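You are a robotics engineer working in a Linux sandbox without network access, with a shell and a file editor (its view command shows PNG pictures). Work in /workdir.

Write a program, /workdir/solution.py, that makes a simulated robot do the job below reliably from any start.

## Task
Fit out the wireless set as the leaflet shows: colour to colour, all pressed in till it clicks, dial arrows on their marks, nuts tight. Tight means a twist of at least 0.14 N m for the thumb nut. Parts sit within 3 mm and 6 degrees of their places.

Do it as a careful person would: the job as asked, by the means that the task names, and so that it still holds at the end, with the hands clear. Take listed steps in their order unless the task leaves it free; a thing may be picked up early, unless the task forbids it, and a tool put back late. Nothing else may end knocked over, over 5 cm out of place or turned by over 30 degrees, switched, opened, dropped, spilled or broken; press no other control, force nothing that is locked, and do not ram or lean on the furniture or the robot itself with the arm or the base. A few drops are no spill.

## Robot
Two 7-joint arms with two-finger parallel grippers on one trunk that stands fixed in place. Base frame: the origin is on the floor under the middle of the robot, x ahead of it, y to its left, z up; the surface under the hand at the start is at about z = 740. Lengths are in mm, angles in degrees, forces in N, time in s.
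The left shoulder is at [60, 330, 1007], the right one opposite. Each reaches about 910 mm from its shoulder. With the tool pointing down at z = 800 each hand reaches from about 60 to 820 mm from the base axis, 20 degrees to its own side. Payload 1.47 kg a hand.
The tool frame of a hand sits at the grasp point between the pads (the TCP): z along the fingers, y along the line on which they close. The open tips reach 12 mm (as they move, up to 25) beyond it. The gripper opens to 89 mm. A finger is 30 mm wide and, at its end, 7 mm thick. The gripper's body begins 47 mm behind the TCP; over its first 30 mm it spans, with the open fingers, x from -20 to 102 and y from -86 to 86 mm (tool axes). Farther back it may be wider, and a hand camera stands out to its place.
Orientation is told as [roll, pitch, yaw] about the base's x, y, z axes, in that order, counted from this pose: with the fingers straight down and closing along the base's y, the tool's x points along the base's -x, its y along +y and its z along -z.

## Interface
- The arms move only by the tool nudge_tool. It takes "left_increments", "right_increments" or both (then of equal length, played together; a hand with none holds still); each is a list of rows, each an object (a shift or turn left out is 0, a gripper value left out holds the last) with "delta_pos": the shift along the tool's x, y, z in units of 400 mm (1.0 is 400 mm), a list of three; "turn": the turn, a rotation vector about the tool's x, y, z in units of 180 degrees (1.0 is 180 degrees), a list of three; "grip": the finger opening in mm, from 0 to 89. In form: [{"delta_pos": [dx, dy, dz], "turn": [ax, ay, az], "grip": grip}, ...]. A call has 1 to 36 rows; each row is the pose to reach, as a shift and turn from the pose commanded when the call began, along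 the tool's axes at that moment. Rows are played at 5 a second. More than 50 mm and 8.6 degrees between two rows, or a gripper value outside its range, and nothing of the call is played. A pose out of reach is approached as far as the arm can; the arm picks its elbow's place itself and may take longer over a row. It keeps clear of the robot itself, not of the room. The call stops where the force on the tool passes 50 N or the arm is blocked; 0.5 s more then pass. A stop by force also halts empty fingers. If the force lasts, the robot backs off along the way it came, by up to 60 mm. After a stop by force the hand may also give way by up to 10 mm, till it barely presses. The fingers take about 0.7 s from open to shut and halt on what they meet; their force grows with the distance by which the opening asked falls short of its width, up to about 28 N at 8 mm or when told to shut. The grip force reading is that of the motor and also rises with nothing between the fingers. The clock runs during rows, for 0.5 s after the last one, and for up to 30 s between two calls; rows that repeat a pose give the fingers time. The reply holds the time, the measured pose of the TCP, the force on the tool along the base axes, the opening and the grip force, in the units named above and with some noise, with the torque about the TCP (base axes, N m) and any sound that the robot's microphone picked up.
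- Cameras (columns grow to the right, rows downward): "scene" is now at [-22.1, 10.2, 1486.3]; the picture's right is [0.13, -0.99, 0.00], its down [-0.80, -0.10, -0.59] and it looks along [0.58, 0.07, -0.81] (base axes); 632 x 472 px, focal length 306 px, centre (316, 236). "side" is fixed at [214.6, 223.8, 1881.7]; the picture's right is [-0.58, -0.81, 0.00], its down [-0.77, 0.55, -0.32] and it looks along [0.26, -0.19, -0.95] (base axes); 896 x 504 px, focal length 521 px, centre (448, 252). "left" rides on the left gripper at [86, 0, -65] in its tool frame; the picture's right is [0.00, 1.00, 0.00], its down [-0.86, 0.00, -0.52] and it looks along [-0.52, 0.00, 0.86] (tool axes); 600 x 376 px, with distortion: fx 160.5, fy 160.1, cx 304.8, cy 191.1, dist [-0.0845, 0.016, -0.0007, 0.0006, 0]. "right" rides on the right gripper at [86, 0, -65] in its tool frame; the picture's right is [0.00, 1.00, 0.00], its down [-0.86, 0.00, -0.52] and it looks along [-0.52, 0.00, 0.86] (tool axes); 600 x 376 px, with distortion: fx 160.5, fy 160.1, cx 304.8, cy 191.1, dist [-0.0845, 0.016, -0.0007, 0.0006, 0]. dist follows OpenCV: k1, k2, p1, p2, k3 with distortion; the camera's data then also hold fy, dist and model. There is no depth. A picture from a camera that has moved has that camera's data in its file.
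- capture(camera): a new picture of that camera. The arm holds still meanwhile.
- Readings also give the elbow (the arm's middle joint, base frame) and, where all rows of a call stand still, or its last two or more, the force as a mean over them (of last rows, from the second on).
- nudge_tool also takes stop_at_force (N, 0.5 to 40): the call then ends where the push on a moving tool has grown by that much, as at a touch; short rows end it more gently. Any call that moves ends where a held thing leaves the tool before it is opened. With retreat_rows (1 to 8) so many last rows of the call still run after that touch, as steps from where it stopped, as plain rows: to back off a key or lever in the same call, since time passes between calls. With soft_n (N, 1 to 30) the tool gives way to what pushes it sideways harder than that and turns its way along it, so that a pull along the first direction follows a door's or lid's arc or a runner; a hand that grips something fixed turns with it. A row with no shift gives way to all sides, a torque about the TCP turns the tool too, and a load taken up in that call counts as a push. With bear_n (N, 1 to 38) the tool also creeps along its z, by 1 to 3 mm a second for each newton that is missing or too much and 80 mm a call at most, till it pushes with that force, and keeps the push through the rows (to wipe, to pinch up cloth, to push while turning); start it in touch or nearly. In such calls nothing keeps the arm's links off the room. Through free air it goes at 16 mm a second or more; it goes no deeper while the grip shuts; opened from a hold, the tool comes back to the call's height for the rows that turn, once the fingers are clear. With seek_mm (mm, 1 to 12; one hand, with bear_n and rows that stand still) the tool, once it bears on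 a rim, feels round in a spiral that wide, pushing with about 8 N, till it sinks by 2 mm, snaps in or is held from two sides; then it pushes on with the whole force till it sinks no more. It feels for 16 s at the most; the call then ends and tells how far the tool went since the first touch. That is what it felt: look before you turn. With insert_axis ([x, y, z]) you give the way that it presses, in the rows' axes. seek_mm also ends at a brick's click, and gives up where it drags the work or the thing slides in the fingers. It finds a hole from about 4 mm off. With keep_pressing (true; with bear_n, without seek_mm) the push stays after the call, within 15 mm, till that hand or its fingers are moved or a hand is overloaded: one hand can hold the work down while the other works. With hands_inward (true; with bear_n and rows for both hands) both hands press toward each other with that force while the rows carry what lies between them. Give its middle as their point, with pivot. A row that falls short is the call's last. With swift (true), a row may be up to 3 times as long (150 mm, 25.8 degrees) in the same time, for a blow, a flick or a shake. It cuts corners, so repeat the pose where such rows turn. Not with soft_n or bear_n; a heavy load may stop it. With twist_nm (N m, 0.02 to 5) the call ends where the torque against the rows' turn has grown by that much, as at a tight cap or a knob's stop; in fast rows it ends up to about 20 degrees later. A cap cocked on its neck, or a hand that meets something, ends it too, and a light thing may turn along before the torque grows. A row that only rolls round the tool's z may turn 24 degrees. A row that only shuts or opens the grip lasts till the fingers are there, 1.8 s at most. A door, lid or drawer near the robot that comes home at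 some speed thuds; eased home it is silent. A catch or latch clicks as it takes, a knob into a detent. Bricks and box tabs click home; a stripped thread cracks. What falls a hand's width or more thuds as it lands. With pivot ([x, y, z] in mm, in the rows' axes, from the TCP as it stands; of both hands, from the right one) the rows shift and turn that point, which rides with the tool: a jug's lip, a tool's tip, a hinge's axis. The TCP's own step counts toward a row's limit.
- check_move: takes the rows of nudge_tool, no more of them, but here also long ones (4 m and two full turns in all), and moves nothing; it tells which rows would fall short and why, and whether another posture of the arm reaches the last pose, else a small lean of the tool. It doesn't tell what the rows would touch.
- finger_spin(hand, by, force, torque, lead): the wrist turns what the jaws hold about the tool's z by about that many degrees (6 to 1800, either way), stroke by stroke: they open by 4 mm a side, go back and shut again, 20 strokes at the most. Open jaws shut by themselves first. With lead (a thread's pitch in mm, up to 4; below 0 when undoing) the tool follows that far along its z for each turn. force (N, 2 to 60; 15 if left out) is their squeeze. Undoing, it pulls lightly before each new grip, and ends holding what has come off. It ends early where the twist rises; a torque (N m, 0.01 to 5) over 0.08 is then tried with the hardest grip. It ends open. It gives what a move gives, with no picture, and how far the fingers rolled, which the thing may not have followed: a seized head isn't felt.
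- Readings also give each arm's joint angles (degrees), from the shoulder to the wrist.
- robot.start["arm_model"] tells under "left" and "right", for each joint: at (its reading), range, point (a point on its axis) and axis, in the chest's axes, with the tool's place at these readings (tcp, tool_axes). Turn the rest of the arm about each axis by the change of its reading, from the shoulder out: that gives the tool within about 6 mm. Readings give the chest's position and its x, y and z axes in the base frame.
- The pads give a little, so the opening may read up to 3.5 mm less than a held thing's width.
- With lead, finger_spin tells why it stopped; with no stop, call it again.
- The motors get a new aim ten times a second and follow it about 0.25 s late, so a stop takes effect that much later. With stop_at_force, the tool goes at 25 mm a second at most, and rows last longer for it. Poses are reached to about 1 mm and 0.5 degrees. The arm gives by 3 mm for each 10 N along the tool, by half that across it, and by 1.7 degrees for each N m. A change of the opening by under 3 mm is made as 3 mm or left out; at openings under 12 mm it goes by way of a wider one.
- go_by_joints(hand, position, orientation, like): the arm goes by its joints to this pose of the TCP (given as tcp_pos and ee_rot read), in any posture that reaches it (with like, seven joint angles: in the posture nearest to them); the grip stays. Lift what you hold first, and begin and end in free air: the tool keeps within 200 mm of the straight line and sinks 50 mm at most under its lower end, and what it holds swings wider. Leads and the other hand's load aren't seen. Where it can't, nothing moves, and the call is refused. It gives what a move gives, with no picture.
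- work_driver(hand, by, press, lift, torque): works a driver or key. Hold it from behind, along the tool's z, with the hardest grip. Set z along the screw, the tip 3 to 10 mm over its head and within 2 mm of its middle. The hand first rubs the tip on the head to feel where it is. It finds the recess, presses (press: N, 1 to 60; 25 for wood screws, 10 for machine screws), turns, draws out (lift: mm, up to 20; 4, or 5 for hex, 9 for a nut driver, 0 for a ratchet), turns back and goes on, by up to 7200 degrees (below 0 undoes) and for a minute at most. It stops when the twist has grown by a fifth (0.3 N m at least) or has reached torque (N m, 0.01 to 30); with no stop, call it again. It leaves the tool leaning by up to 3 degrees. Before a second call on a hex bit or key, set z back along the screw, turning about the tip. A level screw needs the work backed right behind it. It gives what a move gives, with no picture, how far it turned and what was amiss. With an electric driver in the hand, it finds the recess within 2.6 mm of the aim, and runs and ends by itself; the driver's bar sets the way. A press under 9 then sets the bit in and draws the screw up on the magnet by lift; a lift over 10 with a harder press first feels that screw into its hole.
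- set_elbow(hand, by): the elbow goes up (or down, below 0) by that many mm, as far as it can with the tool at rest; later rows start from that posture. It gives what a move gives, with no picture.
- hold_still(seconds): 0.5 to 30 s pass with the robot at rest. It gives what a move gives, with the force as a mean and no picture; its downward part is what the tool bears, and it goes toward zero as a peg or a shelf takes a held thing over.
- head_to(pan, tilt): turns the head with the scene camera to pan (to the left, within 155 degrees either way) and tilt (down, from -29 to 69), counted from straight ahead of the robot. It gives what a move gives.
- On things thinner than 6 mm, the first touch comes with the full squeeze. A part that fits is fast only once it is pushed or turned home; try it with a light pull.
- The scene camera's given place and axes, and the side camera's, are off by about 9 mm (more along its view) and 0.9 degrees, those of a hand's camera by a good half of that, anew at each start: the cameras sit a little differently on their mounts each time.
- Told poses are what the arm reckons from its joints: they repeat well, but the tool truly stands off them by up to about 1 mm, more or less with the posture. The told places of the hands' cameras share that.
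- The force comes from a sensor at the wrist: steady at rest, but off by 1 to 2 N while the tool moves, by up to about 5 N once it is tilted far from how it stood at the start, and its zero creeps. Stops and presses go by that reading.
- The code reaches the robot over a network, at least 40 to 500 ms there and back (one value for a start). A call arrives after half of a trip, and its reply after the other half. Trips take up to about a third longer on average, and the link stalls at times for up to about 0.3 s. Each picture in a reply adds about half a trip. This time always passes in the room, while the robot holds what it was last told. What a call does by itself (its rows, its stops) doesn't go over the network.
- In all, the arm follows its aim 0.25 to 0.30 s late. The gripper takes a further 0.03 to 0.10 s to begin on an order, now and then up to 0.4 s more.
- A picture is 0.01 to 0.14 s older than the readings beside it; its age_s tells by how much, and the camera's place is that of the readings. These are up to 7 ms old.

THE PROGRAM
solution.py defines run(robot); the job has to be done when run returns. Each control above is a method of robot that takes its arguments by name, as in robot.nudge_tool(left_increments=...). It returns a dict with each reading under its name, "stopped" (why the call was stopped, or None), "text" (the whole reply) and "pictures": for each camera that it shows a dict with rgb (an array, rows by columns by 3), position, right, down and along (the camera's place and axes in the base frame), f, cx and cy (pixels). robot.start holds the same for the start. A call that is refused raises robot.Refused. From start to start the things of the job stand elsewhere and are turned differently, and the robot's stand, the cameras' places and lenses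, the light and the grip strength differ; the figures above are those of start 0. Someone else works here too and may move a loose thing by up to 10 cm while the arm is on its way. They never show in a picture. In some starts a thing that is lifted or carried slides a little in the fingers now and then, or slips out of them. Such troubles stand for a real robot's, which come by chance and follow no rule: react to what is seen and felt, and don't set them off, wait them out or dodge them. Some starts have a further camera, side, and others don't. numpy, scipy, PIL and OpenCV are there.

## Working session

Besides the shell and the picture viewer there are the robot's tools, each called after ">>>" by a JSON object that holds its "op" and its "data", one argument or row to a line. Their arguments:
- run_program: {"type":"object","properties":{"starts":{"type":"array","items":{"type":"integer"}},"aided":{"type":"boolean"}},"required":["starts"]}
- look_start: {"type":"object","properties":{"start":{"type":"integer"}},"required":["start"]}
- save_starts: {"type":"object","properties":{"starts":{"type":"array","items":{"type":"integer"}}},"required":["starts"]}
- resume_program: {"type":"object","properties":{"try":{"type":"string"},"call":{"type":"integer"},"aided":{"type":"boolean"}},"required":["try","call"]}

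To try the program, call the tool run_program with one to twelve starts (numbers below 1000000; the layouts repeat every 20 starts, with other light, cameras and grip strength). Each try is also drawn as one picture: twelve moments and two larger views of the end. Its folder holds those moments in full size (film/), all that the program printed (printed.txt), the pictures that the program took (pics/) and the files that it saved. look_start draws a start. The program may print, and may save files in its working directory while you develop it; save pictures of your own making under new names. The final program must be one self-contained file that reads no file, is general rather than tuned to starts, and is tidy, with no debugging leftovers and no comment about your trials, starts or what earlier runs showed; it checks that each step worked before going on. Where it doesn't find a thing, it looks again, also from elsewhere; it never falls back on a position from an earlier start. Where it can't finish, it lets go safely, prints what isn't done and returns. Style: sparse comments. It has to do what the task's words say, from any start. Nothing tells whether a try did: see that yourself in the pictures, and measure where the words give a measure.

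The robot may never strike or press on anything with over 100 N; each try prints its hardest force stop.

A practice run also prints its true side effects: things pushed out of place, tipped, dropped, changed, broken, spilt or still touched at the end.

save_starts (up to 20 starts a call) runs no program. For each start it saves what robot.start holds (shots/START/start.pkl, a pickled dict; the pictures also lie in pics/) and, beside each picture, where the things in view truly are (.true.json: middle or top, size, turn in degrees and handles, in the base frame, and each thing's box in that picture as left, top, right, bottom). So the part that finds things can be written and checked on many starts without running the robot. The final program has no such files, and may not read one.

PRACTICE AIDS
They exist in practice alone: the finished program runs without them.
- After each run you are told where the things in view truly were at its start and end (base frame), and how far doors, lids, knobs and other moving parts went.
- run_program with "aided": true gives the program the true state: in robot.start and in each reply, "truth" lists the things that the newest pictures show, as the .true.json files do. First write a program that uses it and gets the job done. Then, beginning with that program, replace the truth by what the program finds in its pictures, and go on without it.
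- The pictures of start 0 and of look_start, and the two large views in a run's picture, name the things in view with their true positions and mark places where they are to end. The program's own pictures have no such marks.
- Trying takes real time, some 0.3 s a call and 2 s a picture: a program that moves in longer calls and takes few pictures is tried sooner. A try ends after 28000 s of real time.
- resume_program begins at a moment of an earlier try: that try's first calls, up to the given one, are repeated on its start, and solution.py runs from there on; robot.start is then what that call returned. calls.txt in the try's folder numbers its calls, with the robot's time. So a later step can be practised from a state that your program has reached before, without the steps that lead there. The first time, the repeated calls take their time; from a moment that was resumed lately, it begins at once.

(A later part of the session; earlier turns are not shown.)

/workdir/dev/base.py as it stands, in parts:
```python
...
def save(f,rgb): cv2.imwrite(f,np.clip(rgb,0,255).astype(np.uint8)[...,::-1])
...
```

>>> {"op": "run_program", "data": {
  "starts": [1202,1204,1205,1209,1211,1216,1217,1218,1200,1210,1214,1219]
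}}

```text
start 1202: the program ran to its end; ended at 2598 s after 1084 calls; force stops 1, the hardest at 52 N; side effects: none; picture: runs/027_start1202/film.png
truly, at the start (base frame, mm): wireless case middle [493.0, 178.0, 792.0], turned 84.0 degrees; copper link middle [440.0, -150.0, 766.0], turned -90.0 degrees; thumb nut middle [464.0, 513.0, 763.0], turned -76.0 degrees; thumb nut middle [562.0, 652.0, 747.0], turned 100.0 degrees; resistor cartridge middle [503.0, -205.0, 766.0], turned -90.0 degrees; small knob middle [675.0, 73.0, 751.0], turned -100.0 degrees; small knob middle [712.0, -22.0, 751.0], turned 132.0 degrees; tuning dial middle [654.0, -295.0, 751.0], turned -18.0 degrees; tuning dial middle [568.0, -252.0, 765.0], turned 179.0 degrees; red plug middle [695.0, 312.0, 747.0], turned 15.0 degrees; yellow plug middle [698.0, 640.0, 747.0], turned 123.0 degrees; blue plug middle [505.0, 642.0, 747.0], turned 163.0 degrees; green coil middle [680.0, -150.0, 792.0], turned -90.0 degrees; red coil middle [680.0, -212.0, 788.0], turned -90.0 degrees; cream coil middle [695.0, 162.0, 749.0], turned -53.0 degrees; silver valve middle [611.0, 656.0, 759.0], turned 147.0 degrees
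truly, at the end (base frame, mm): wireless case middle [493.0, 179.0, 792.0], turned 84.0 degrees; copper link middle [501.0, 304.0, 829.0], turned -96.0 degrees; thumb nut middle [505.0, 338.0, 839.0], turned -25.0 degrees; thumb nut middle [498.0, 269.0, 839.0], turned 19.0 degrees; resistor cartridge middle [490.0, 202.0, 828.0], turned 84.0 degrees; small knob middle [585.0, 333.0, 832.0], turned -114.0 degrees; small knob middle [563.0, 126.0, 832.0], turned 152.0 degrees; tuning dial middle [570.0, 196.0, 832.0], turned 83.0 degrees; tuning dial middle [578.0, 270.0, 832.0], turned 84.0 degrees; red plug middle [550.0, 7.0, 838.0], turned 148.0 degrees; yellow plug middle [553.0, 41.0, 839.0], turned 101.0 degrees; blue plug middle [557.0, 76.0, 838.0], turned -106.0 degrees; green coil middle [471.0, 25.0, 867.0], turned -97.0 degrees; red coil middle [478.0, 85.0, 863.0], turned -97.0 degrees; cream coil middle [484.0, 145.0, 860.0], turned 84.0 degrees; silver valve middle [419.0, 232.0, 865.0], turned 83.0 degrees

start 1204: the program ran to its end; ended at 2798 s after 1228 calls; force stops 0; side effects: none; picture: runs/027_start1204/film.png
truly, at the start (base frame, mm): wireless case middle [595.0, 130.0, 792.0], turned -90.0 degrees; copper link middle [443.0, -199.0, 766.0], turned -88.0 degrees; thumb nut middle [543.0, 612.0, 747.0], turned -96.0 degrees; thumb nut middle [486.0, 602.0, 747.0], turned 6.0 degrees; resistor cartridge middle [508.0, -252.0, 766.0], turned -88.0 degrees; small knob middle [457.0, -51.0, 751.0], turned -168.0 degrees; small knob middle [675.0, -120.0, 767.0], turned 148.0 degrees; tuning dial middle [568.0, -123.0, 767.0], turned -160.0 degrees; tuning dial middle [589.0, -243.0, 767.0], turned -38.0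 degrees; red plug middle [435.0, 308.0, 747.0], turned 173.0 degrees; yellow plug middle [396.0, 339.0, 747.0], turned -118.0 degrees; blue plug middle [392.0, 297.0, 747.0], turned 80.0 degrees; green coil middle [683.0, -192.0, 792.0], turned -88.0 degrees; red coil middle [685.0, -254.0, 788.0], turned -88.0 degrees; cream coil middle [697.0, -362.0, 749.0], turned -9.0 degrees; silver valve middle [656.0, 605.0, 759.0], turned -95.0 degrees
truly, at the end (base frame, mm): wireless case middle [595.0, 130.0, 792.0], turned -90.0 degrees; copper link middle [600.0, 6.0, 829.0], turned 90.0 degrees; thumb nut middle [599.0, -30.0, 839.0], turned -83.0 degrees; thumb nut middle [600.0, 40.0, 839.0], turned -143.0 degrees; resistor cartridge middle [600.0, 109.0, 828.0], turned 90.0 degrees; small knob middle [520.0, 175.0, 832.0], turned 48.0 degrees; small knob middle [519.0, -33.0, 832.0], turned -172.0 degrees; tuning dial middle [520.0, 105.0, 832.0], turned -90.0 degrees; tuning dial middle [520.0, 30.0, 832.0], turned -89.0 degrees; red plug middle [520.0, 295.0, 838.0], turned 88.0 degrees; yellow plug middle [520.0, 260.0, 839.0], turned 66.0 degrees; blue plug middle [520.0, 225.0, 838.0], turned 170.0 degrees; green coil middle [600.0, 285.0, 867.0], turned -90.0 degrees; red coil middle [600.0, 225.0, 863.0], turned -90.0 degrees; cream coil middle [600.0, 165.0, 860.0], turned -91.0 degrees; silver valve middle [672.0, 85.0, 864.0], turned -91.0 degrees

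start 1205: the program ran to its end; ended at 2389 s after 1240 calls; force stops 0; side effects: none; picture: runs/027_start1205/film.png
truly, at the start (base frame, mm): wireless case middle [645.0, 130.0, 792.0], turned -90.0 degrees; copper link middle [499.0, -204.0, 766.0], turned -86.0 degrees; thumb nut middle [411.0, 403.0, 747.0], turned 59.0 degrees; thumb nut middle [415.0, 491.0, 747.0], turned 107.0 degrees; resistor cartridge middle [567.0, -254.0, 766.0], turned -86.0 degrees; small knob middle [685.0, -108.0, 767.0], turned -102.0 degrees; small knob middle [621.0, -349.0, 751.0], turned 1.0 degrees; tuning dial middle [629.0, -232.0, 767.0], turned -75.0 degrees; tuning dial middle [474.0, -12.0, 751.0], turned 169.0 degrees; red plug middle [465.0, 158.0, 747.0], turned -96.0 degrees; yellow plug middle [465.0, 353.0, 747.0], turned -131.0 degrees; blue plug middle [458.0, 295.0, 747.0], turned 125.0 degrees; green coil middle [739.0, -186.0, 792.0], turned -86.0 degrees; red coil middle [743.0, -248.0, 788.0], turned -86.0 degrees; cream coil middle [431.0, -221.0, 749.0], turned 90.0 degrees; silver valve middle [572.0, 590.0, 759.0], turned 124.0 degrees
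truly, at the end (base frame, mm): wireless case middle [645.0, 130.0, 792.0], turned -90.0 degrees; copper link middle [650.0, 5.0, 829.0], turned 90.0 degrees; thumb nut middle [650.0, -30.0, 839.0], turned -82.0 degrees; thumb nut middle [650.0, 40.0, 839.0], turned -62.0 degrees; resistor cartridge middle [650.0, 109.0, 828.0], turned -90.0 degrees; small knob middle [570.0, -33.0, 832.0], turned -94.0 degrees; small knob middle [570.0, 175.0, 832.0], turned 36.0 degrees; tuning dial middle [570.0, 30.0, 832.0], turned -89.0 degrees; tuning dial middle [570.0, 105.0, 832.0], turned -90.0 degrees; red plug middle [570.0, 295.0, 839.0], turned -72.0 degrees; yellow plug middle [570.0, 260.0, 838.0], turned 40.0 degrees; blue plug middle [570.0, 225.0, 838.0], turned 160.0 degrees; green coil middle [650.0, 285.0, 867.0], turned -90.0 degrees; red coil middle [650.0, 225.0, 863.0], turned -90.0 degrees; cream coil middle [650.0, 165.0, 860.0], turned 89.0 degrees; silver valve middle [723.0, 85.0, 865.0], turned -91.0 degrees

start 1209: the program ran to its end; ended at 2068 s after 1116 calls; force stops 0; side effects: none; picture: runs/027_start1209/film.png
truly, at the start (base frame, mm): wireless case middle [578.0, 36.0, 792.0], turned -92.0 degrees; copper link middle [438.0, -295.0, 766.0], turned -91.0 degrees; thumb nut middle [424.0, 277.0, 763.0], turned 37.0 degrees; thumb nut middle [367.0, 372.0, 747.0], turned -120.0 degrees; resistor cartridge middle [501.0, -351.0, 766.0], turned -91.0 degrees; small knob middle [388.0, -212.0, 751.0], turned 12.0 degrees; small knob middle [379.0, -19.0, 751.0], turned -123.0 degrees; tuning dial middle [563.0, -235.0, 767.0], turned -90.0 degrees; tuning dial middle [684.0, -222.0, 767.0], turned 135.0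 degrees; red plug middle [363.0, 286.0, 747.0], turned -134.0 degrees; yellow plug middle [579.0, 510.0, 747.0], turned 48.0 degrees; blue plug middle [520.0, 524.0, 747.0], turned -72.0 degrees; green coil middle [678.0, -298.0, 792.0], turned -91.0 degrees; red coil middle [678.0, -360.0, 788.0], turned -91.0 degrees; cream coil middle [694.0, -421.0, 749.0], turned -16.0 degrees; silver valve middle [486.0, 420.0, 775.0], turned -111.0 degrees
truly, at the end (base frame, mm): wireless case middle [578.0, 36.0, 792.0], turned -92.0 degrees; copper link middle [580.0, -89.0, 829.0], turned -92.0 degrees; thumb nut middle [579.0, -124.0, 839.0], turned -31.0 degrees; thumb nut middle [580.0, -54.0, 839.0], turned 174.0 degrees; resistor cartridge middle [582.0, 13.0, 828.0], turned 88.0 degrees; small knob middle [504.0, 83.0, 832.0], turned 69.0 degrees; small knob middle [499.0, -125.0, 832.0], turned -143.0 degrees; tuning dial middle [500.0, -62.0, 832.0], turned -91.0 degrees; tuning dial middle [502.0, 13.0, 832.0], turned -91.0 degrees; red plug middle [507.0, 203.0, 838.0], turned 116.0 degrees; yellow plug middle [506.0, 168.0, 838.0], turned 102.0 degrees; blue plug middle [505.0, 133.0, 838.0], turned 163.0 degrees; green coil middle [587.0, 191.0, 867.0], turned -93.0 degrees; red coil middle [585.0, 131.0, 863.0], turned -92.0 degrees; cream coil middle [584.0, 71.0, 860.0], turned -91.0 degrees; silver valve middle [659.0, 168.0, 864.0], turned -93.0 degrees

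start 1211: the program ran to its end; ended at 2024 s after 1048 calls; force stops 0; side effects: none; picture: runs/027_start1211/film.png
truly, at the start (base frame, mm): wireless case middle [645.0, 180.0, 792.0], turned -90.0 degrees; copper link middle [481.0, -159.0, 766.0], turned -101.0 degrees; thumb nut middle [440.0, 442.0, 747.0], turned 47.0 degrees; thumb nut middle [528.0, 509.0, 763.0], turned 165.0 degrees; resistor cartridge middle [533.0, -225.0, 766.0], turned -101.0 degrees; small knob middle [680.0, -63.0, 752.0], turned 174.0 degrees; small knob middle [464.0, 20.0, 751.0], turned 81.0 degrees; tuning dial middle [472.0, -66.0, 767.0], turned -14.0 degrees; tuning dial middle [620.0, -206.0, 767.0], turned 12.0 degrees; red plug middle [589.0, 395.0, 747.0], turned 18.0 degrees; yellow plug middle [464.0, 190.0, 747.0], turned 117.0 degrees; blue plug middle [479.0, 643.0, 747.0], turned -75.0 degrees; green coil middle [717.0, -205.0, 792.0], turned -101.0 degrees; red coil middle [706.0, -265.0, 788.0], turned -101.0 degrees; cream coil middle [471.0, 101.0, 749.0], turned 62.0 degrees; silver valve middle [563.0, 678.0, 759.0], turned -6.0 degrees
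truly, at the end (base frame, mm): wireless case middle [645.0, 180.0, 792.0], turned -90.0 degrees; copper link middle [649.0, 54.0, 829.0], turned 90.0 degrees; thumb nut middle [650.0, 90.0, 839.0], turned -59.0 degrees; thumb nut middle [650.0, 20.0, 839.0], turned 174.0 degrees; resistor cartridge middle [650.0, 158.0, 828.0], turned -90.0 degrees; small knob middle [570.0, 17.0, 832.0], turned 21.0 degrees; small knob middle [570.0, 225.0, 832.0], turned 110.0 degrees; tuning dial middle [570.0, 80.0, 832.0], turned -92.0 degrees; tuning dial middle [570.0, 155.0, 832.0], turned -91.0 degrees; red plug middle [570.0, 345.0, 838.0], turned -176.0 degrees; yellow plug middle [570.0, 310.0, 838.0], turned 176.0 degrees; blue plug middle [570.0, 275.0, 838.0], turned -44.0 degrees; green coil middle [650.0, 335.0, 867.0], turned -90.0 degrees; red coil middle [650.0, 275.0, 863.0], turned 90.0 degrees; cream coil middle [650.0, 215.0, 860.0], turned 90.0 degrees; silver valve middle [723.0, 135.0, 864.0], turned -89.0 degrees

start 1216: the program ran to its end; ended at 3318 s after 1873 calls; force stops 0; side effects: none; picture: runs/027_start1216/film.png
truly, at the start (base frame, mm): wireless case middle [595.0, 80.0, 792.0], turned -90.0 degrees; copper link middle [459.0, -268.0, 766.0], turned -88.0 degrees; thumb nut middle [457.0, 543.0, 747.0], turned -137.0 degrees; thumb nut middle [445.0, 286.0, 747.0], turned 102.0 degrees; resistor cartridge middle [524.0, -321.0, 766.0], turned -88.0 degrees; small knob middle [428.0, 115.0, 751.0], turned -8.0 degrees; small knob middle [422.0, -113.0, 751.0], turned 68.0 degrees; tuning dial middle [583.0, -322.0, 767.0], turned 165.0 degrees; tuning dial middle [700.0, -391.0, 751.0], turned 123.0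 degrees; red plug middle [520.0, 582.0, 747.0], turned 3.0 degrees; yellow plug middle [351.0, 242.0, 747.0], turned 125.0 degrees; blue plug middle [702.0, 569.0, 747.0], turned 35.0 degrees; green coil middle [699.0, -260.0, 792.0], turned -88.0 degrees; red coil middle [701.0, -322.0, 788.0], turned -88.0 degrees; cream coil middle [697.0, -198.0, 784.0], turned -88.0 degrees; silver valve middle [599.0, 579.0, 759.0], turned 17.0 degrees
truly, at the end (base frame, mm): wireless case middle [595.0, 80.0, 792.0], turned -90.0 degrees; copper link middle [600.0, -44.0, 829.0], turned -91.0 degrees; thumb nut middle [601.0, -80.0, 839.0], turned 176.0 degrees; thumb nut middle [601.0, -10.0, 839.0], turned 48.0 degrees; resistor cartridge middle [600.0, 58.0, 829.0], turned -90.0 degrees; small knob middle [521.0, -83.0, 832.0], turned -30.0 degrees; small knob middle [520.0, 125.0, 832.0], turned 113.0 degrees; tuning dial middle [520.0, 55.0, 832.0], turned -89.0 degrees; tuning dial middle [521.0, -20.0, 832.0], turned -90.0 degrees; red plug middle [520.0, 245.0, 838.0], turned -70.0 degrees; yellow plug middle [520.0, 210.0, 838.0], turned -159.0 degrees; blue plug middle [520.0, 175.0, 838.0], turned 86.0 degrees; green coil middle [600.0, 235.0, 867.0], turned -92.0 degrees; red coil middle [600.0, 175.0, 863.0], turned -90.0 degrees; cream coil middle [600.0, 115.0, 860.0], turned -90.0 degrees; silver valve middle [674.0, 216.0, 865.0], turned -93.0 degrees

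start 1217: the program ran to its end; ended at 2705 s after 1298 calls; force stops 0; side effects: none; picture: runs/027_start1217/film.png
truly, at the start (base frame, mm): wireless case middle [647.0, 85.0, 792.0], turned -90.0 degrees; copper link middle [501.0, -231.0, 766.0], turned -94.0 degrees; thumb nut middle [412.0, 358.0, 747.0], turned -85.0 degrees; thumb nut middle [468.0, 82.0, 747.0], turned -118.0 degrees; resistor cartridge middle [560.0, -290.0, 766.0], turned -94.0 degrees; small knob middle [450.0, -253.0, 752.0], turned 103.0 degrees; small knob middle [713.0, -407.0, 751.0], turned -38.0 degrees; tuning dial middle [638.0, -183.0, 767.0], turned 99.0 degrees; tuning dial middle [468.0, -37.0, 751.0], turned 173.0 degrees; red plug middle [483.0, 529.0, 747.0], turned 136.0 degrees; yellow plug middle [402.0, 183.0, 747.0], turned -129.0 degrees; blue plug middle [480.0, 264.0, 747.0], turned 139.0 degrees; green coil middle [740.0, -247.0, 792.0], turned -94.0 degrees; red coil middle [736.0, -309.0, 788.0], turned -94.0 degrees; cream coil middle [628.0, -377.0, 749.0], turned 8.0 degrees; silver valve middle [691.0, 594.0, 759.0], turned 156.0 degrees
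truly, at the end (base frame, mm): wireless case middle [647.0, 85.0, 792.0], turned -90.0 degrees; copper link middle [652.0, -39.0, 829.0], turned 91.0 degrees; thumb nut middle [653.0, -75.0, 839.0], turned -17.0 degrees; thumb nut middle [652.0, -5.0, 839.0], turned -84.0 degrees; resistor cartridge middle [652.0, 63.0, 828.0], turned -90.0 degrees; small knob middle [571.0, 130.0, 832.0], turned -137.0 degrees; small knob middle [573.0, -78.0, 832.0], turned 3.0 degrees; tuning dial middle [572.0, -15.0, 832.0], turned -90.0 degrees; tuning dial middle [572.0, 60.0, 832.0], turned -90.0 degrees; red plug middle [571.0, 250.0, 839.0], turned 81.0 degrees; yellow plug middle [571.0, 215.0, 838.0], turned -125.0 degrees; blue plug middle [571.0, 180.0, 838.0], turned -166.0 degrees; green coil middle [651.0, 240.0, 867.0], turned -90.0 degrees; red coil middle [651.0, 180.0, 863.0], turned -91.0 degrees; cream coil middle [651.0, 120.0, 860.0], turned 89.0 degrees; silver valve middle [723.0, 221.0, 864.0], turned -92.0 degrees

start 1218: the program ran to its end; ended at 2574 s after 1362 calls; force stops 1, the hardest at 89 N; side effects: none; picture: runs/027_start1218/film.png
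truly, at the start (base frame, mm): wireless case middle [545.0, 130.0, 792.0], turned -90.0 degrees; copper link middle [400.0, -211.0, 766.0], turned -89.0 degrees; thumb nut middle [327.0, 432.0, 747.0], turned -47.0 degrees; thumb nut middle [606.0, 337.0, 747.0], turned -157.0 degrees; resistor cartridge middle [465.0, -265.0, 766.0], turned -89.0 degrees; small knob middle [363.0, 130.0, 751.0], turned 119.0 degrees; small knob middle [323.0, -144.0, 751.0], turned -79.0 degrees; tuning dial middle [544.0, -160.0, 767.0], turned -124.0 degrees; tuning dial middle [575.0, -342.0, 751.0], turned -56.0 degrees; red plug middle [636.0, 592.0, 747.0], turned 159.0 degrees; yellow plug middle [331.0, 300.0, 747.0], turned -101.0 degrees; blue plug middle [575.0, 644.0, 747.0], turned 123.0 degrees; green coil middle [640.0, -206.0, 792.0], turned -89.0 degrees; red coil middle [642.0, -268.0, 788.0], turned -89.0 degrees; cream coil middle [639.0, -144.0, 784.0], turned -89.0 degrees; silver valve middle [411.0, 651.0, 759.0], turned -124.0 degrees
truly, at the end (base frame, mm): wireless case middle [554.0, 135.0, 792.0], turned -93.0 degrees; copper link middle [552.0, 11.0, 829.0], turned -92.0 degrees; thumb nut middle [555.0, 45.0, 839.0], turned -154.0 degrees; thumb nut middle [551.0, -25.0, 839.0], turned 49.0 degrees; resistor cartridge middle [558.0, 113.0, 828.0], turned 87.0 degrees; small knob middle [471.0, -24.0, 832.0], turned 153.0 degrees; small knob middle [482.0, 184.0, 832.0], turned 131.0 degrees; tuning dial middle [474.0, 39.0, 832.0], turned -92.0 degrees; tuning dial middle [478.0, 114.0, 832.0], turned -92.0 degrees; red plug middle [488.0, 304.0, 838.0], turned 143.0 degrees; yellow plug middle [486.0, 269.0, 839.0], turned -150.0 degrees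; blue plug middle [484.0, 234.0, 838.0], turned -125.0 degrees; green coil middle [567.0, 290.0, 867.0], turned -93.0 degrees; red coil middle [564.0, 230.0, 863.0], turned -95.0 degrees; cream coil middle [561.0, 170.0, 860.0], turned -94.0 degrees; silver valve middle [629.0, 86.0, 865.0], turned -92.0 degrees

start 1200: the program ran to its end; ended at 2995 s after 1599 calls; force stops 0; side effects: none; picture: runs/027_start1200/film.png
truly, at the start (base frame, mm): wireless case middle [508.0, 53.0, 792.0], turned 90.0 degrees; copper link middle [440.0, -250.0, 766.0], turned -90.0 degrees; thumb nut middle [365.0, 408.0, 747.0], turned 150.0 degrees; thumb nut middle [611.0, 492.0, 763.0], turned -133.0 degrees; resistor cartridge middle [504.0, -305.0, 766.0], turned -90.0 degrees; small knob middle [356.0, -215.0, 751.0], turned -126.0 degrees; small knob middle [366.0, -330.0, 751.0], turned 70.0 degrees; tuning dial middle [578.0, -248.0, 767.0], turned 24.0 degrees; tuning dial middle [511.0, -394.0, 751.0], turned 64.0 degrees; red plug middle [512.0, 601.0, 747.0], turned 6.0 degrees; yellow plug middle [439.0, 574.0, 747.0], turned 122.0 degrees; blue plug middle [552.0, 255.0, 747.0], turned -94.0 degrees; green coil middle [680.0, -250.0, 792.0], turned -90.0 degrees; red coil middle [680.0, -312.0, 788.0], turned -90.0 degrees; cream coil middle [714.0, 98.0, 749.0], turned 29.0 degrees; silver valve middle [594.0, 405.0, 775.0], turned -72.0 degrees
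truly, at the end (base frame, mm): wireless case middle [508.0, 53.0, 792.0], turned 90.0 degrees; copper link middle [504.0, 178.0, 829.0], turned 89.0 degrees; thumb nut middle [504.0, 213.0, 839.0], turned 52.0 degrees; thumb nut middle [503.0, 143.0, 839.0], turned -166.0 degrees; resistor cartridge middle [503.0, 76.0, 828.0], turned -90.0 degrees; small knob middle [584.0, 216.0, 832.0], turned 17.0 degrees; small knob middle [583.0, 8.0, 832.0], turned -125.0 degrees; tuning dial middle [583.0, 78.0, 832.0], turned 90.0 degrees; tuning dial middle [583.0, 153.0, 832.0], turned 89.0 degrees; red plug middle [582.0, -112.0, 838.0], turned 140.0 degrees; yellow plug middle [582.0, -77.0, 838.0], turned -4.0 degrees; blue plug middle [582.0, -42.0, 839.0], turned -30.0 degrees; green coil middle [502.0, -102.0, 867.0], turned -91.0 degrees; red coil middle [502.0, -42.0, 863.0], turned -92.0 degrees; cream coil middle [503.0, 18.0, 860.0], turned 88.0 degrees; silver valve middle [430.0, -81.0, 865.0], turned 90.0 degrees

start 1210: the program ran to its end; ended at 2275 s after 1221 calls; force stops 0; side effects: none; picture: runs/027_start1210/film.png
truly, at the start (base frame, mm): wireless case middle [595.0, 30.0, 792.0], turned -90.0 degrees; copper link middle [439.0, -283.0, 766.0], turned -99.0 degrees; thumb nut middle [412.0, 449.0, 763.0], turned -143.0 degrees; thumb nut middle [567.0, 446.0, 763.0], turned -56.0 degrees; resistor cartridge middle [493.0, -348.0, 766.0], turned -99.0 degrees; small knob middle [430.0, -110.0, 751.0], turned 47.0 degrees; small knob middle [429.0, -12.0, 751.0], turned -106.0 degrees; tuning dial middle [415.0, -389.0, 763.0], turned -116.0 degrees; tuning dial middle [599.0, -290.0, 767.0], turned 171.0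 degrees; red plug middle [592.0, 243.0, 747.0], turned -24.0 degrees; yellow plug middle [407.0, 141.0, 747.0], turned -160.0 degrees; blue plug middle [378.0, 443.0, 747.0], turned 163.0 degrees; green coil middle [676.0, -322.0, 792.0], turned -99.0 degrees; red coil middle [666.0, -384.0, 788.0], turned -99.0 degrees; cream coil middle [647.0, -194.0, 772.0], turned -107.0 degrees; silver valve middle [628.0, 475.0, 766.0], turned 123.0 degrees
truly, at the end (base frame, mm): wireless case middle [595.0, 30.0, 792.0], turned -90.0 degrees; copper link middle [600.0, -94.0, 829.0], turned -91.0 degrees; thumb nut middle [600.0, -60.0, 839.0], turned -171.0 degrees; thumb nut middle [600.0, -130.0, 839.0], turned 153.0 degrees; resistor cartridge middle [600.0, 9.0, 828.0], turned 90.0 degrees; small knob middle [520.0, -133.0, 832.0], turned 40.0 degrees; small knob middle [520.0, 75.0, 832.0], turned -93.0 degrees; tuning dial middle [520.0, -70.0, 832.0], turned -90.0 degrees; tuning dial middle [520.0, 5.0, 832.0], turned -89.0 degrees; red plug middle [520.0, 195.0, 838.0], turned 111.0 degrees; blue plug middle [520.0, 125.0, 838.0], turned -124.0 degrees; green coil middle [600.0, 185.0, 867.0], turned -91.0 degrees; red coil middle [600.0, 125.0, 863.0], turned -90.0 degrees; cream coil middle [600.0, 65.0, 860.0], turned -90.0 degrees; silver valve middle [673.0, -15.0, 864.0], turned -89.0 degrees; blue valve middle [672.0, 75.0, 865.0], turned -90.0 degrees

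start 1214: the program ran to its end; ended at 2577 s after 1282 calls; force stops 0; side effects: none; picture: runs/027_start1214/film.png
truly, at the start (base frame, mm): wireless case middle [651.0, 173.0, 792.0], turned -90.0 degrees; copper link middle [500.0, -135.0, 766.0], turned -90.0 degrees; thumb nut middle [444.0, 584.0, 750.0], turned -146.0 degrees; thumb nut middle [518.0, 652.0, 747.0], turned -82.0 degrees; resistor cartridge middle [563.0, -190.0, 766.0], turned -90.0 degrees; small knob middle [616.0, -195.0, 767.0], turned 146.0 degrees; small knob middle [489.0, -289.0, 751.0], turned 149.0 degrees; tuning dial middle [451.0, 0.0, 751.0], turned 45.0 degrees; tuning dial middle [633.0, -86.0, 767.0], turned 144.0 degrees; red plug middle [594.0, 648.0, 747.0], turned -32.0 degrees; yellow plug middle [430.0, 511.0, 747.0], turned 153.0 degrees; blue plug middle [411.0, 600.0, 747.0], turned 91.0 degrees; green coil middle [740.0, -135.0, 792.0], turned -90.0 degrees; red coil middle [740.0, -197.0, 788.0], turned -90.0 degrees; cream coil middle [657.0, -305.0, 749.0], turned -117.0 degrees; silver valve middle [496.0, 508.0, 775.0], turned 31.0 degrees
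truly, at the end (base frame, mm): wireless case middle [651.0, 173.0, 792.0], turned -90.0 degrees; copper link middle [657.0, 48.0, 829.0], turned -90.0 degrees; thumb nut middle [657.0, 13.0, 839.0], turned -2.0 degrees; thumb nut middle [656.0, 83.0, 839.0], turned -128.0 degrees; resistor cartridge middle [656.0, 151.0, 828.0], turned -90.0 degrees; small knob middle [577.0, 9.0, 832.0], turned 159.0 degrees; small knob middle [575.0, 217.0, 832.0], turned -132.0 degrees; tuning dial middle [576.0, 72.0, 832.0], turned -89.0 degrees; tuning dial middle [576.0, 147.0, 832.0], turned -89.0 degrees; red plug middle [575.0, 337.0, 838.0], turned 84.0 degrees; yellow plug middle [575.0, 302.0, 838.0], turned -68.0 degrees; blue plug middle [575.0, 267.0, 838.0], turned 162.0 degrees; green coil middle [655.0, 328.0, 867.0], turned -90.0 degrees; red coil middle [655.0, 268.0, 863.0], turned 91.0 degrees; cream coil middle [655.0, 208.0, 860.0], turned -91.0 degrees; silver valve middle [728.0, 128.0, 864.0], turned -86.0 degrees

start 1219: the program ran to its end; ended at 2312 s after 1267 calls; force stops 0; side effects: none; picture: runs/027_start1219/film.png
truly, at the start (base frame, mm): wireless case middle [642.0, 145.0, 792.0], turned -89.0 degrees; copper link middle [466.0, -187.0, 766.0], turned -92.0 degrees; thumb nut middle [413.0, 228.0, 747.0], turned 53.0 degrees; thumb nut middle [435.0, 94.0, 747.0], turned -73.0 degrees; resistor cartridge middle [528.0, -244.0, 766.0], turned -92.0 degrees; small knob middle [765.0, -95.0, 751.0], turned -4.0 degrees; small knob middle [480.0, 79.0, 751.0], turned 127.0 degrees; tuning dial middle [738.0, -349.0, 751.0], turned -157.0 degrees; tuning dial middle [614.0, -310.0, 760.0], turned 153.0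 degrees; red plug middle [505.0, 566.0, 747.0], turned 92.0 degrees; yellow plug middle [410.0, 432.0, 747.0], turned 142.0 degrees; blue plug middle [423.0, 522.0, 747.0], turned -153.0 degrees; green coil middle [706.0, -194.0, 792.0], turned -92.0 degrees; red coil middle [705.0, -256.0, 788.0], turned -92.0 degrees; cream coil middle [622.0, -74.0, 776.0], turned 89.0 degrees; silver valve middle [496.0, 433.0, 775.0], turned 178.0 degrees
truly, at the end (base frame, mm): wireless case middle [642.0, 145.0, 792.0], turned -89.0 degrees; copper link middle [649.0, 19.0, 829.0], turned -88.0 degrees; thumb nut middle [649.0, 55.0, 839.0], turned 40.0 degrees; thumb nut middle [651.0, -15.0, 839.0], turned -164.0 degrees; resistor cartridge middle [647.0, 123.0, 828.0], turned -89.0 degrees; small knob middle [571.0, -20.0, 832.0], turned 43.0 degrees; small knob middle [566.0, 188.0, 832.0], turned 140.0 degrees; tuning dial middle [569.0, 43.0, 832.0], turned -89.0 degrees; tuning dial middle [568.0, 118.0, 832.0], turned -88.0 degrees; red plug middle [563.0, 308.0, 838.0], turned 49.0 degrees; yellow plug middle [564.0, 273.0, 839.0], turned 140.0 degrees; blue plug middle [565.0, 238.0, 838.0], turned -146.0 degrees; green coil middle [643.0, 300.0, 867.0], turned -89.0 degrees; red coil middle [645.0, 240.0, 863.0], turned -90.0 degrees; cream coil middle [646.0, 180.0, 860.0], turned 90.0 degrees; silver valve middle [720.0, 101.0, 864.0], turned -90.0 degrees
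```

```bash
cd /workdir && cmp solution.py dev/solution_027.py && for d in runs/027_*; do echo "$d printed: [$(cat $d/printed.txt | tr '\n' ';')] $(ls $d/film | tail -3 | tr '\n' ' ')"; done; head -5 runs/027_start1218/calls.txt; grep -n -i "stop\|force" runs/027_start1218/calls.txt | head -20; cat dev/cp.py dev/pc.py
python - <<'E'
import glob
from PIL import Image, ImageDraw
ds=sorted(glob.glob('/workdir/runs/027_*'))
W,H=640,480
for part in (0,1):
    im=Image.new('RGB',(W*3,H*2))
    for k,d in enumerate(ds[part*6:part*6+6]):
        f=sorted(glob.glob(d+'/film/*'))[-1]
        t=Image.open(f).convert('RGB').crop((150,90,470,330)).resize((W,H),Image.LANCZOS)
        ImageDraw.Draw(t).text((5,5),d[-4:],fill=(255,255,0))
        im.paste(t,((k%3)*W,(k//3)*H))
    im.save(f'/workdir/v/end{part}.png')
E
```

```text
runs/027_start1200 printed: [] 09_2024s.png 10_2491s.png 11_2995s.png 
runs/027_start1202 printed: [] 09_1825s.png 10_2145s.png 11_2598s.png 
runs/027_start1204 printed: [] 09_1911s.png 10_2351s.png 11_2798s.png 
runs/027_start1205 printed: [] 09_1671s.png 10_2056s.png 11_2389s.png 
runs/027_start1209 printed: [] 09_1461s.png 10_1796s.png 11_2068s.png 
runs/027_start1210 printed: [] 09_1639s.png 10_2017s.png 11_2275s.png 
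runs/027_start1211 printed: [] 09_1492s.png 10_1743s.png 11_2024s.png 
runs/027_start1214 printed: [] 09_1841s.png 10_2266s.png 11_2577s.png 
runs/027_start1216 printed: [] 09_2096s.png 10_2732s.png 11_3318s.png 
runs/027_start1217 printed: [] 09_1916s.png 10_2236s.png 11_2705s.png 
runs/027_start1218 printed: [] 09_1795s.png 10_2124s.png 11_2574s.png 
runs/027_start1219 printed: [] 09_1614s.png 10_1985s.png 11_2312s.png 
1 1.6 s go_by_joints
2 1.7 s capture
3 3.0 s go_by_joints
4 3.1 s capture
5 6.8 s go_by_joints
# cp.py RUN from_call [to_call]: call pattern
import sys; sys.path.insert(0,'/workdir/dev')
from pc import *
run=sys.argv[1]; a=int(sys.argv[2]); b=int(sys.argv[3]) if len(sys.argv)>3 else 9999
h={n:f.split('_')[-1][0].upper() for n,t,f in pics(run)}; s=''
for c in (l.split() for l in open('/workdir/runs/'+run+'/calls.txt')):
    n=int(c[0])
    if a<=n<=b:
        if n%20==0: s+=f' [{n}]'
        s+=h.get(n) or {'go_by_joints':'g','nudge_tool':'n','finger_spin':'S'}[c[3]]
print(s)
# pc.py RUN from to [cols] [scale]: the program's pictures between these calls
import sys,glob,json,re,cv2,numpy as np
def pics(run):
    d='/workdir/runs/'+run
    calls=[l.split() for l in open(d+'/calls.txt')]
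    fs=sorted((int(f.split('/')[-1].split('_')[0]),f) for f in glob.glob(d+'/pics/*.png'))
    fs=[f for n,f in fs if n>0]
    caps=[(int(c[0]),float(c[1])) for c in calls if c[3]=='capture']
    assert len(caps)==len(fs),(len(caps),len(fs))
    return [(n,t,f) for (n,t),f in zip(caps,fs)]
if __name__=='__main__':
    run,a,b=sys.argv[1],int(sys.argv[2]),int(sys.argv[3])
    cols=int(sys.argv[4]) if len(sys.argv)>4 else 3
    sc=float(sys.argv[5]) if len(sys.argv)>5 else 1
    ims=[]
    for n,t,f in pics(run):
        if a<=n<=b:
            im=cv2.imread(f); j=json.load(open(f[:-3]+'json'))
            im=(255*(im/255.)**0.75).astype(np.uint8)
            im=cv2.resize(im,None,fx=sc,fy=sc,interpolation=cv2.INTER_AREA if sc<1 else cv2.INTER_CUBIC)
            cv2.putText(im,f"{n} {t:.0f}s {f.split('_')[-1][0]} {np.round(j['position']).astype(int).tolist()}",(3,14),0,0.5,(0,255,255),1)
            ims.append(im)
    while len(ims)%cols: ims.append(ims[0]*0)
    cv2.imwrite('/workdir/v/a.png',np.vstack([np.hstack(ims[i:i+cols]) for i in range(0,len(ims),cols)]))
```

View /workdir/v/end0.png

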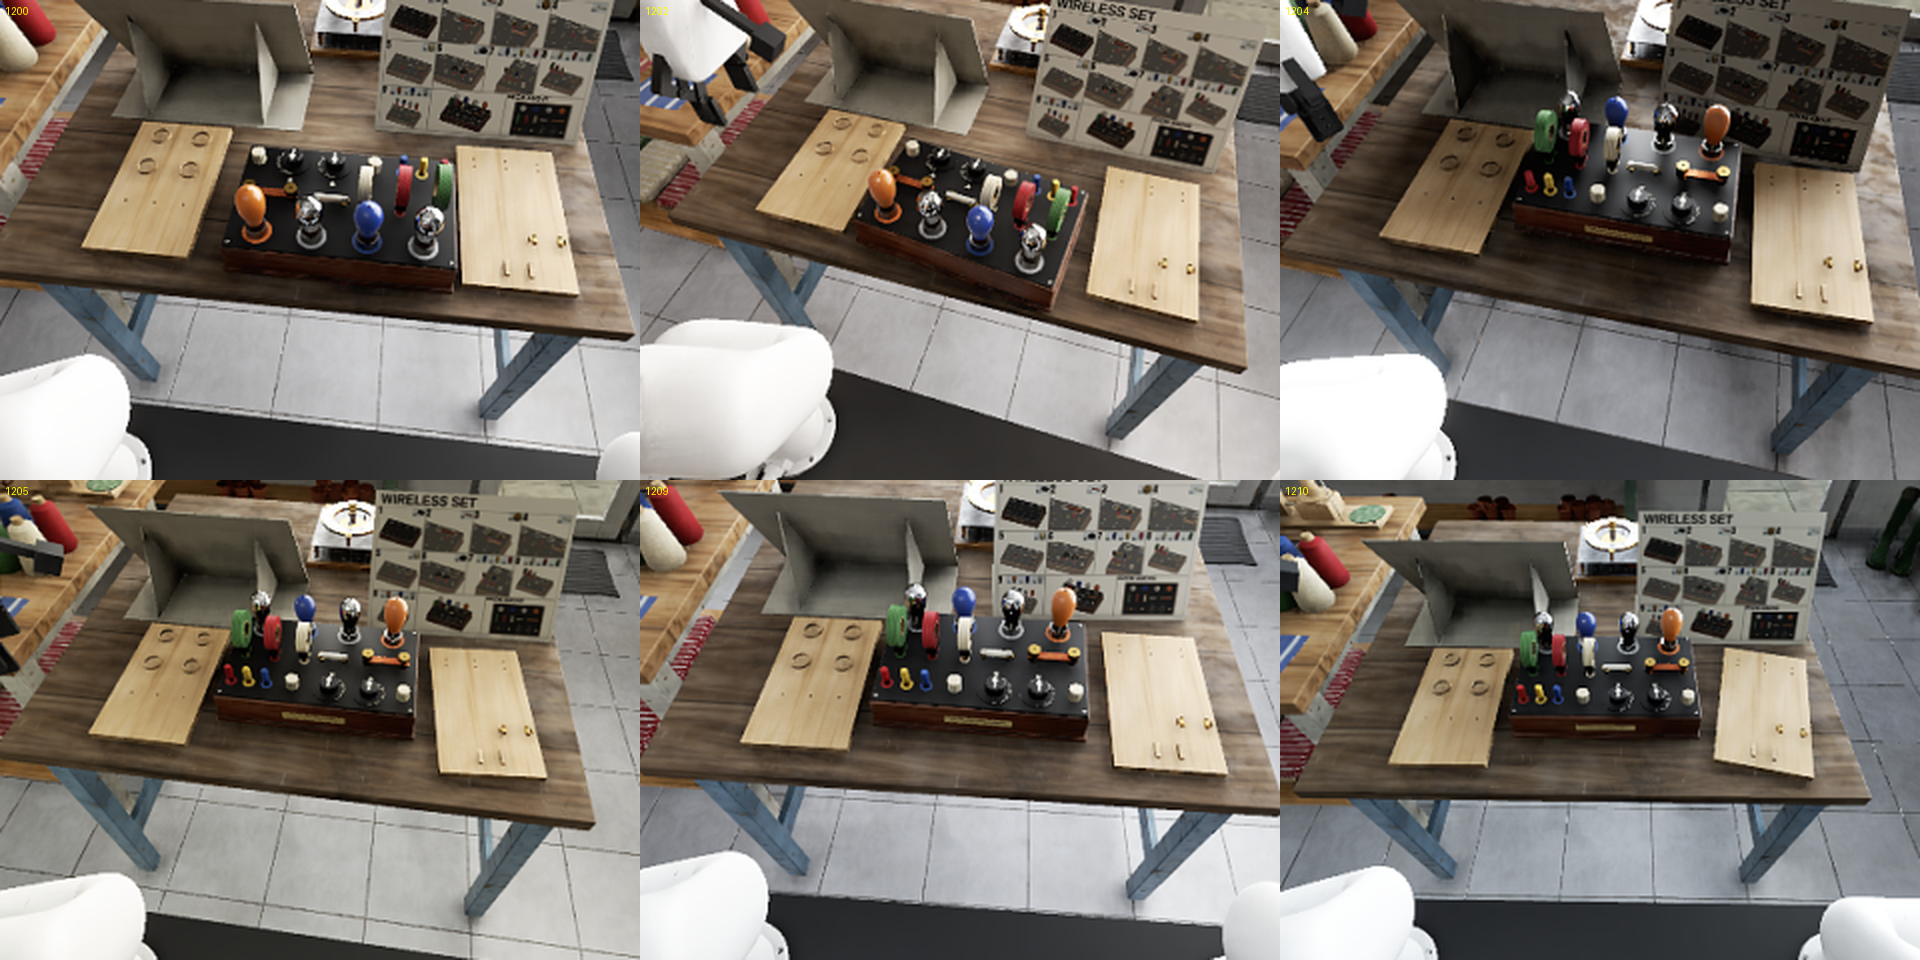

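View /workdir/v/end1.png

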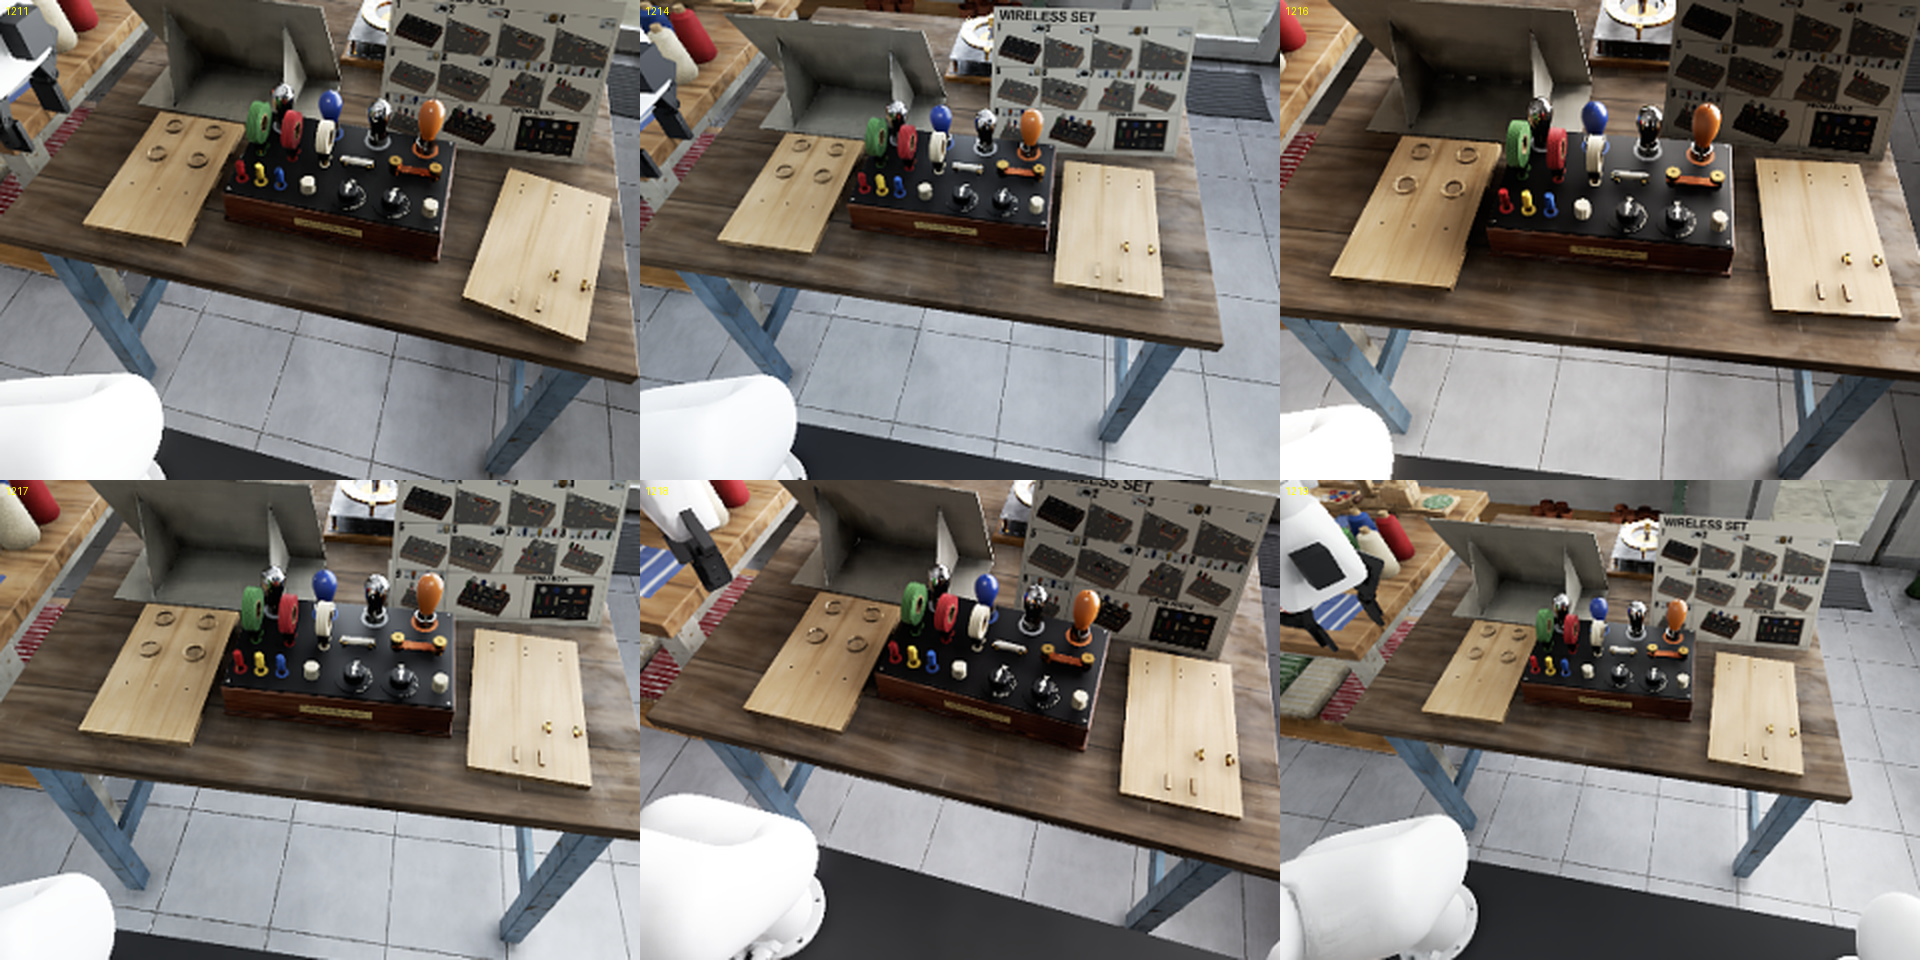

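```bash
cd /workdir
cat dev/clean.py; ls runs/027_start1218; ls runs/027_start1218/pics | sed -n 10,16p; cat runs/027_start1218/pics/$(ls runs/027_start1218/pics | grep json | sed -n 30p); echo; python dev/cp.py 027_start1218 1
```

```text
# loader for runs of the clean program (no events.pkl)
exec(open('/workdir/dev/base.py').read())
sys.path.insert(0,'/workdir/dev')
from pc import pics
class Clean:
    def __init__(s,run):
        s.p=pics(run); s.cams=new_mounts(); s.by={n:(t,f) for n,t,f in s.p}
        cf=f'/tmp/cal_{run}.pkl'
        if os.path.exists(cf):
            m,s.case=pickle.load(open(cf,'rb'))
            for h in HANDS: s.cams[h].mount,s.cams[h].steel=m[h]
        else:
            V=[s.view(n) for n,_,_ in s.p[:14]]
            g=spot_case(V[:4])[0][0]; P=V[4:]
            s.case=tune(P,[spot_case(P)[0][0],g],list(s.cams.values()))
            for c in s.cams.values(): balance(P,s.case,c)
            pickle.dump(({h:(c.mount,c.steel) for h,c in s.cams.items()},s.case),open(cf,'wb'))
    def view(s,n,w=89):
        t,f=s.by[n]; h=f.split('_')[-1][:-4]; p=json.load(open(f[:-3]+'json')); p['rgb']=cv2.imread(f)[...,::-1].copy()
        told=pose(Rotation.from_matrix(np.column_stack([p['right'],p['down'],p['along']])).as_matrix(),p['position'])
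        v=View(s.cams[h],p,told@inverse(CAMERA),w); v.n=n; v.t=t; v.rgb=v.image; v.hand=h; v.width=w; return v
calls.txt
film
film.png
pics
printed.txt
solution.py
002_left.png
004_right.json
004_right.png
007_left.json
007_left.png
009_right.json
009_right.png
{"position": [334.0, 583.9, 976.6], "right": [-0.0005, -1.0, 0.0018], "down": [-0.9625, 0.0009, 0.2713], "along": [-0.2713, -0.0016, -0.9625], "f": 160.5, "cx": 304.8, "cy": 191.1, "fy": 160.1, "dist": [-0.0845, 0.016, -0.0007, 0.0006, 0], "model": "radial", "age_s": 0.032}
gLgRgLgRggLggLggLgg [20]LgLggRggRggRggRggRgg [40]LgLgLggLggLggLggLgLg [60]gLggLggLggLggRggRggR [80]ggRggRgRggRgRggRgRgR [100]ggRgggLgggLgggLggRgg [120]RggRgRggRggRggLgLgLg [140]gLggLggLgggRggRggRgg [160]RnnnnnggnRnnnnnnngRg [180]gRggLgLgLgLnnnnnggnL [200]nnnnnngnnnnSSSnngLgg [220]LggLggLgLggLnnnnnngg [240]gggRggggRggggRgggLgn [260]LggggRggggRggggRgggL [280]gnnnnnnnnngLgLggLggL [300]nnnnngggLLgRnnnnnngg [320]gnRnnnnnngnnnnSSnngR [340]gRggRgRgRgRnnnnnggnR [360]gnggggnLggLggggLgggR [380]gnnnnnnnnnnnnggRggRg [400]ggRggRnnnnngggggnRnn [420]nnnnnnnnnnnggRgggRgg [440]RggRnnnnnggnRggLgggg [460]ggggggggggggLgLggggR [480]gnnnnnnggLgggggggggg [500]gLgnngggggRgnRnggLgg [520]gggggggLggRggnRggLgg [540]LggLgRgggnnnnnnnngRg [560]RgRgRggRggRggLnnnnng [580]nLggRgggRggggRggLgnn [600]nnnnnnnnnnggRggRggRg [620]RggRgRgRgRgRgRggRggR [640]ggRggRnnnnnggnRnnnnn [660]nnnnnnngRggRgggRggRg [680]gRgRnnnnnggnRgngLggg [700]ngLgLgggRgnnnnnnnnnn [720]nngRggRggLggLggLggLn [740]nnnnggLLgRnnnnnnggnR [760]nnnnnnnnnnngRggRggRg [780]ggggggLnnnnngggggggn [800]LggRgggRggggRggLgnnn [820]nnnnngLggLggLnggLnnn [840]nnggnLnnnnnnnnnnggLg [860]LggLggLnnnnngggggnLn [880]nnnnnnnnngggRggRggRg [900]ggLnnnnnngggggRgggRg [920]gRgLgnLnnnnnnnnnggRg [940]gRggRggRnnnnnggngLgg [960]LggggggggLggggRgnRnn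 [980]nnnnnnnnnnggRggRggRg [1000]gRnnnnngggLggggRgnRn [1020]nnnnnnnnngggLggLggLg [1040]gggLnnnnnggggnLnnnnn [1060]nngLggLggLggLggLnnnn [1080]nggnLnnnnnnnnnnnnnnn [1100]gggLggLggLggLnnnnngg [1120]nLnnnnnnngLggLggLggL [1140]nnnnnggnLnnnnnnnnnnn [1160]nnnggLggLggLggLggLgg [1180]LnnnnnggnLnnnnnnnggL [1200]ggLggLggLggLnnnnnggn [1220]LnnnnnnnnnnnnnnggLgg [1240]LggLggLggggLggLnnnnn [1260]gggnLnnnnnngggngRggR [1280]ggRggRggRggRggRggRgg [1300]RggRnnnnnggnRnnnnnnn [1320]nnnnnng
```

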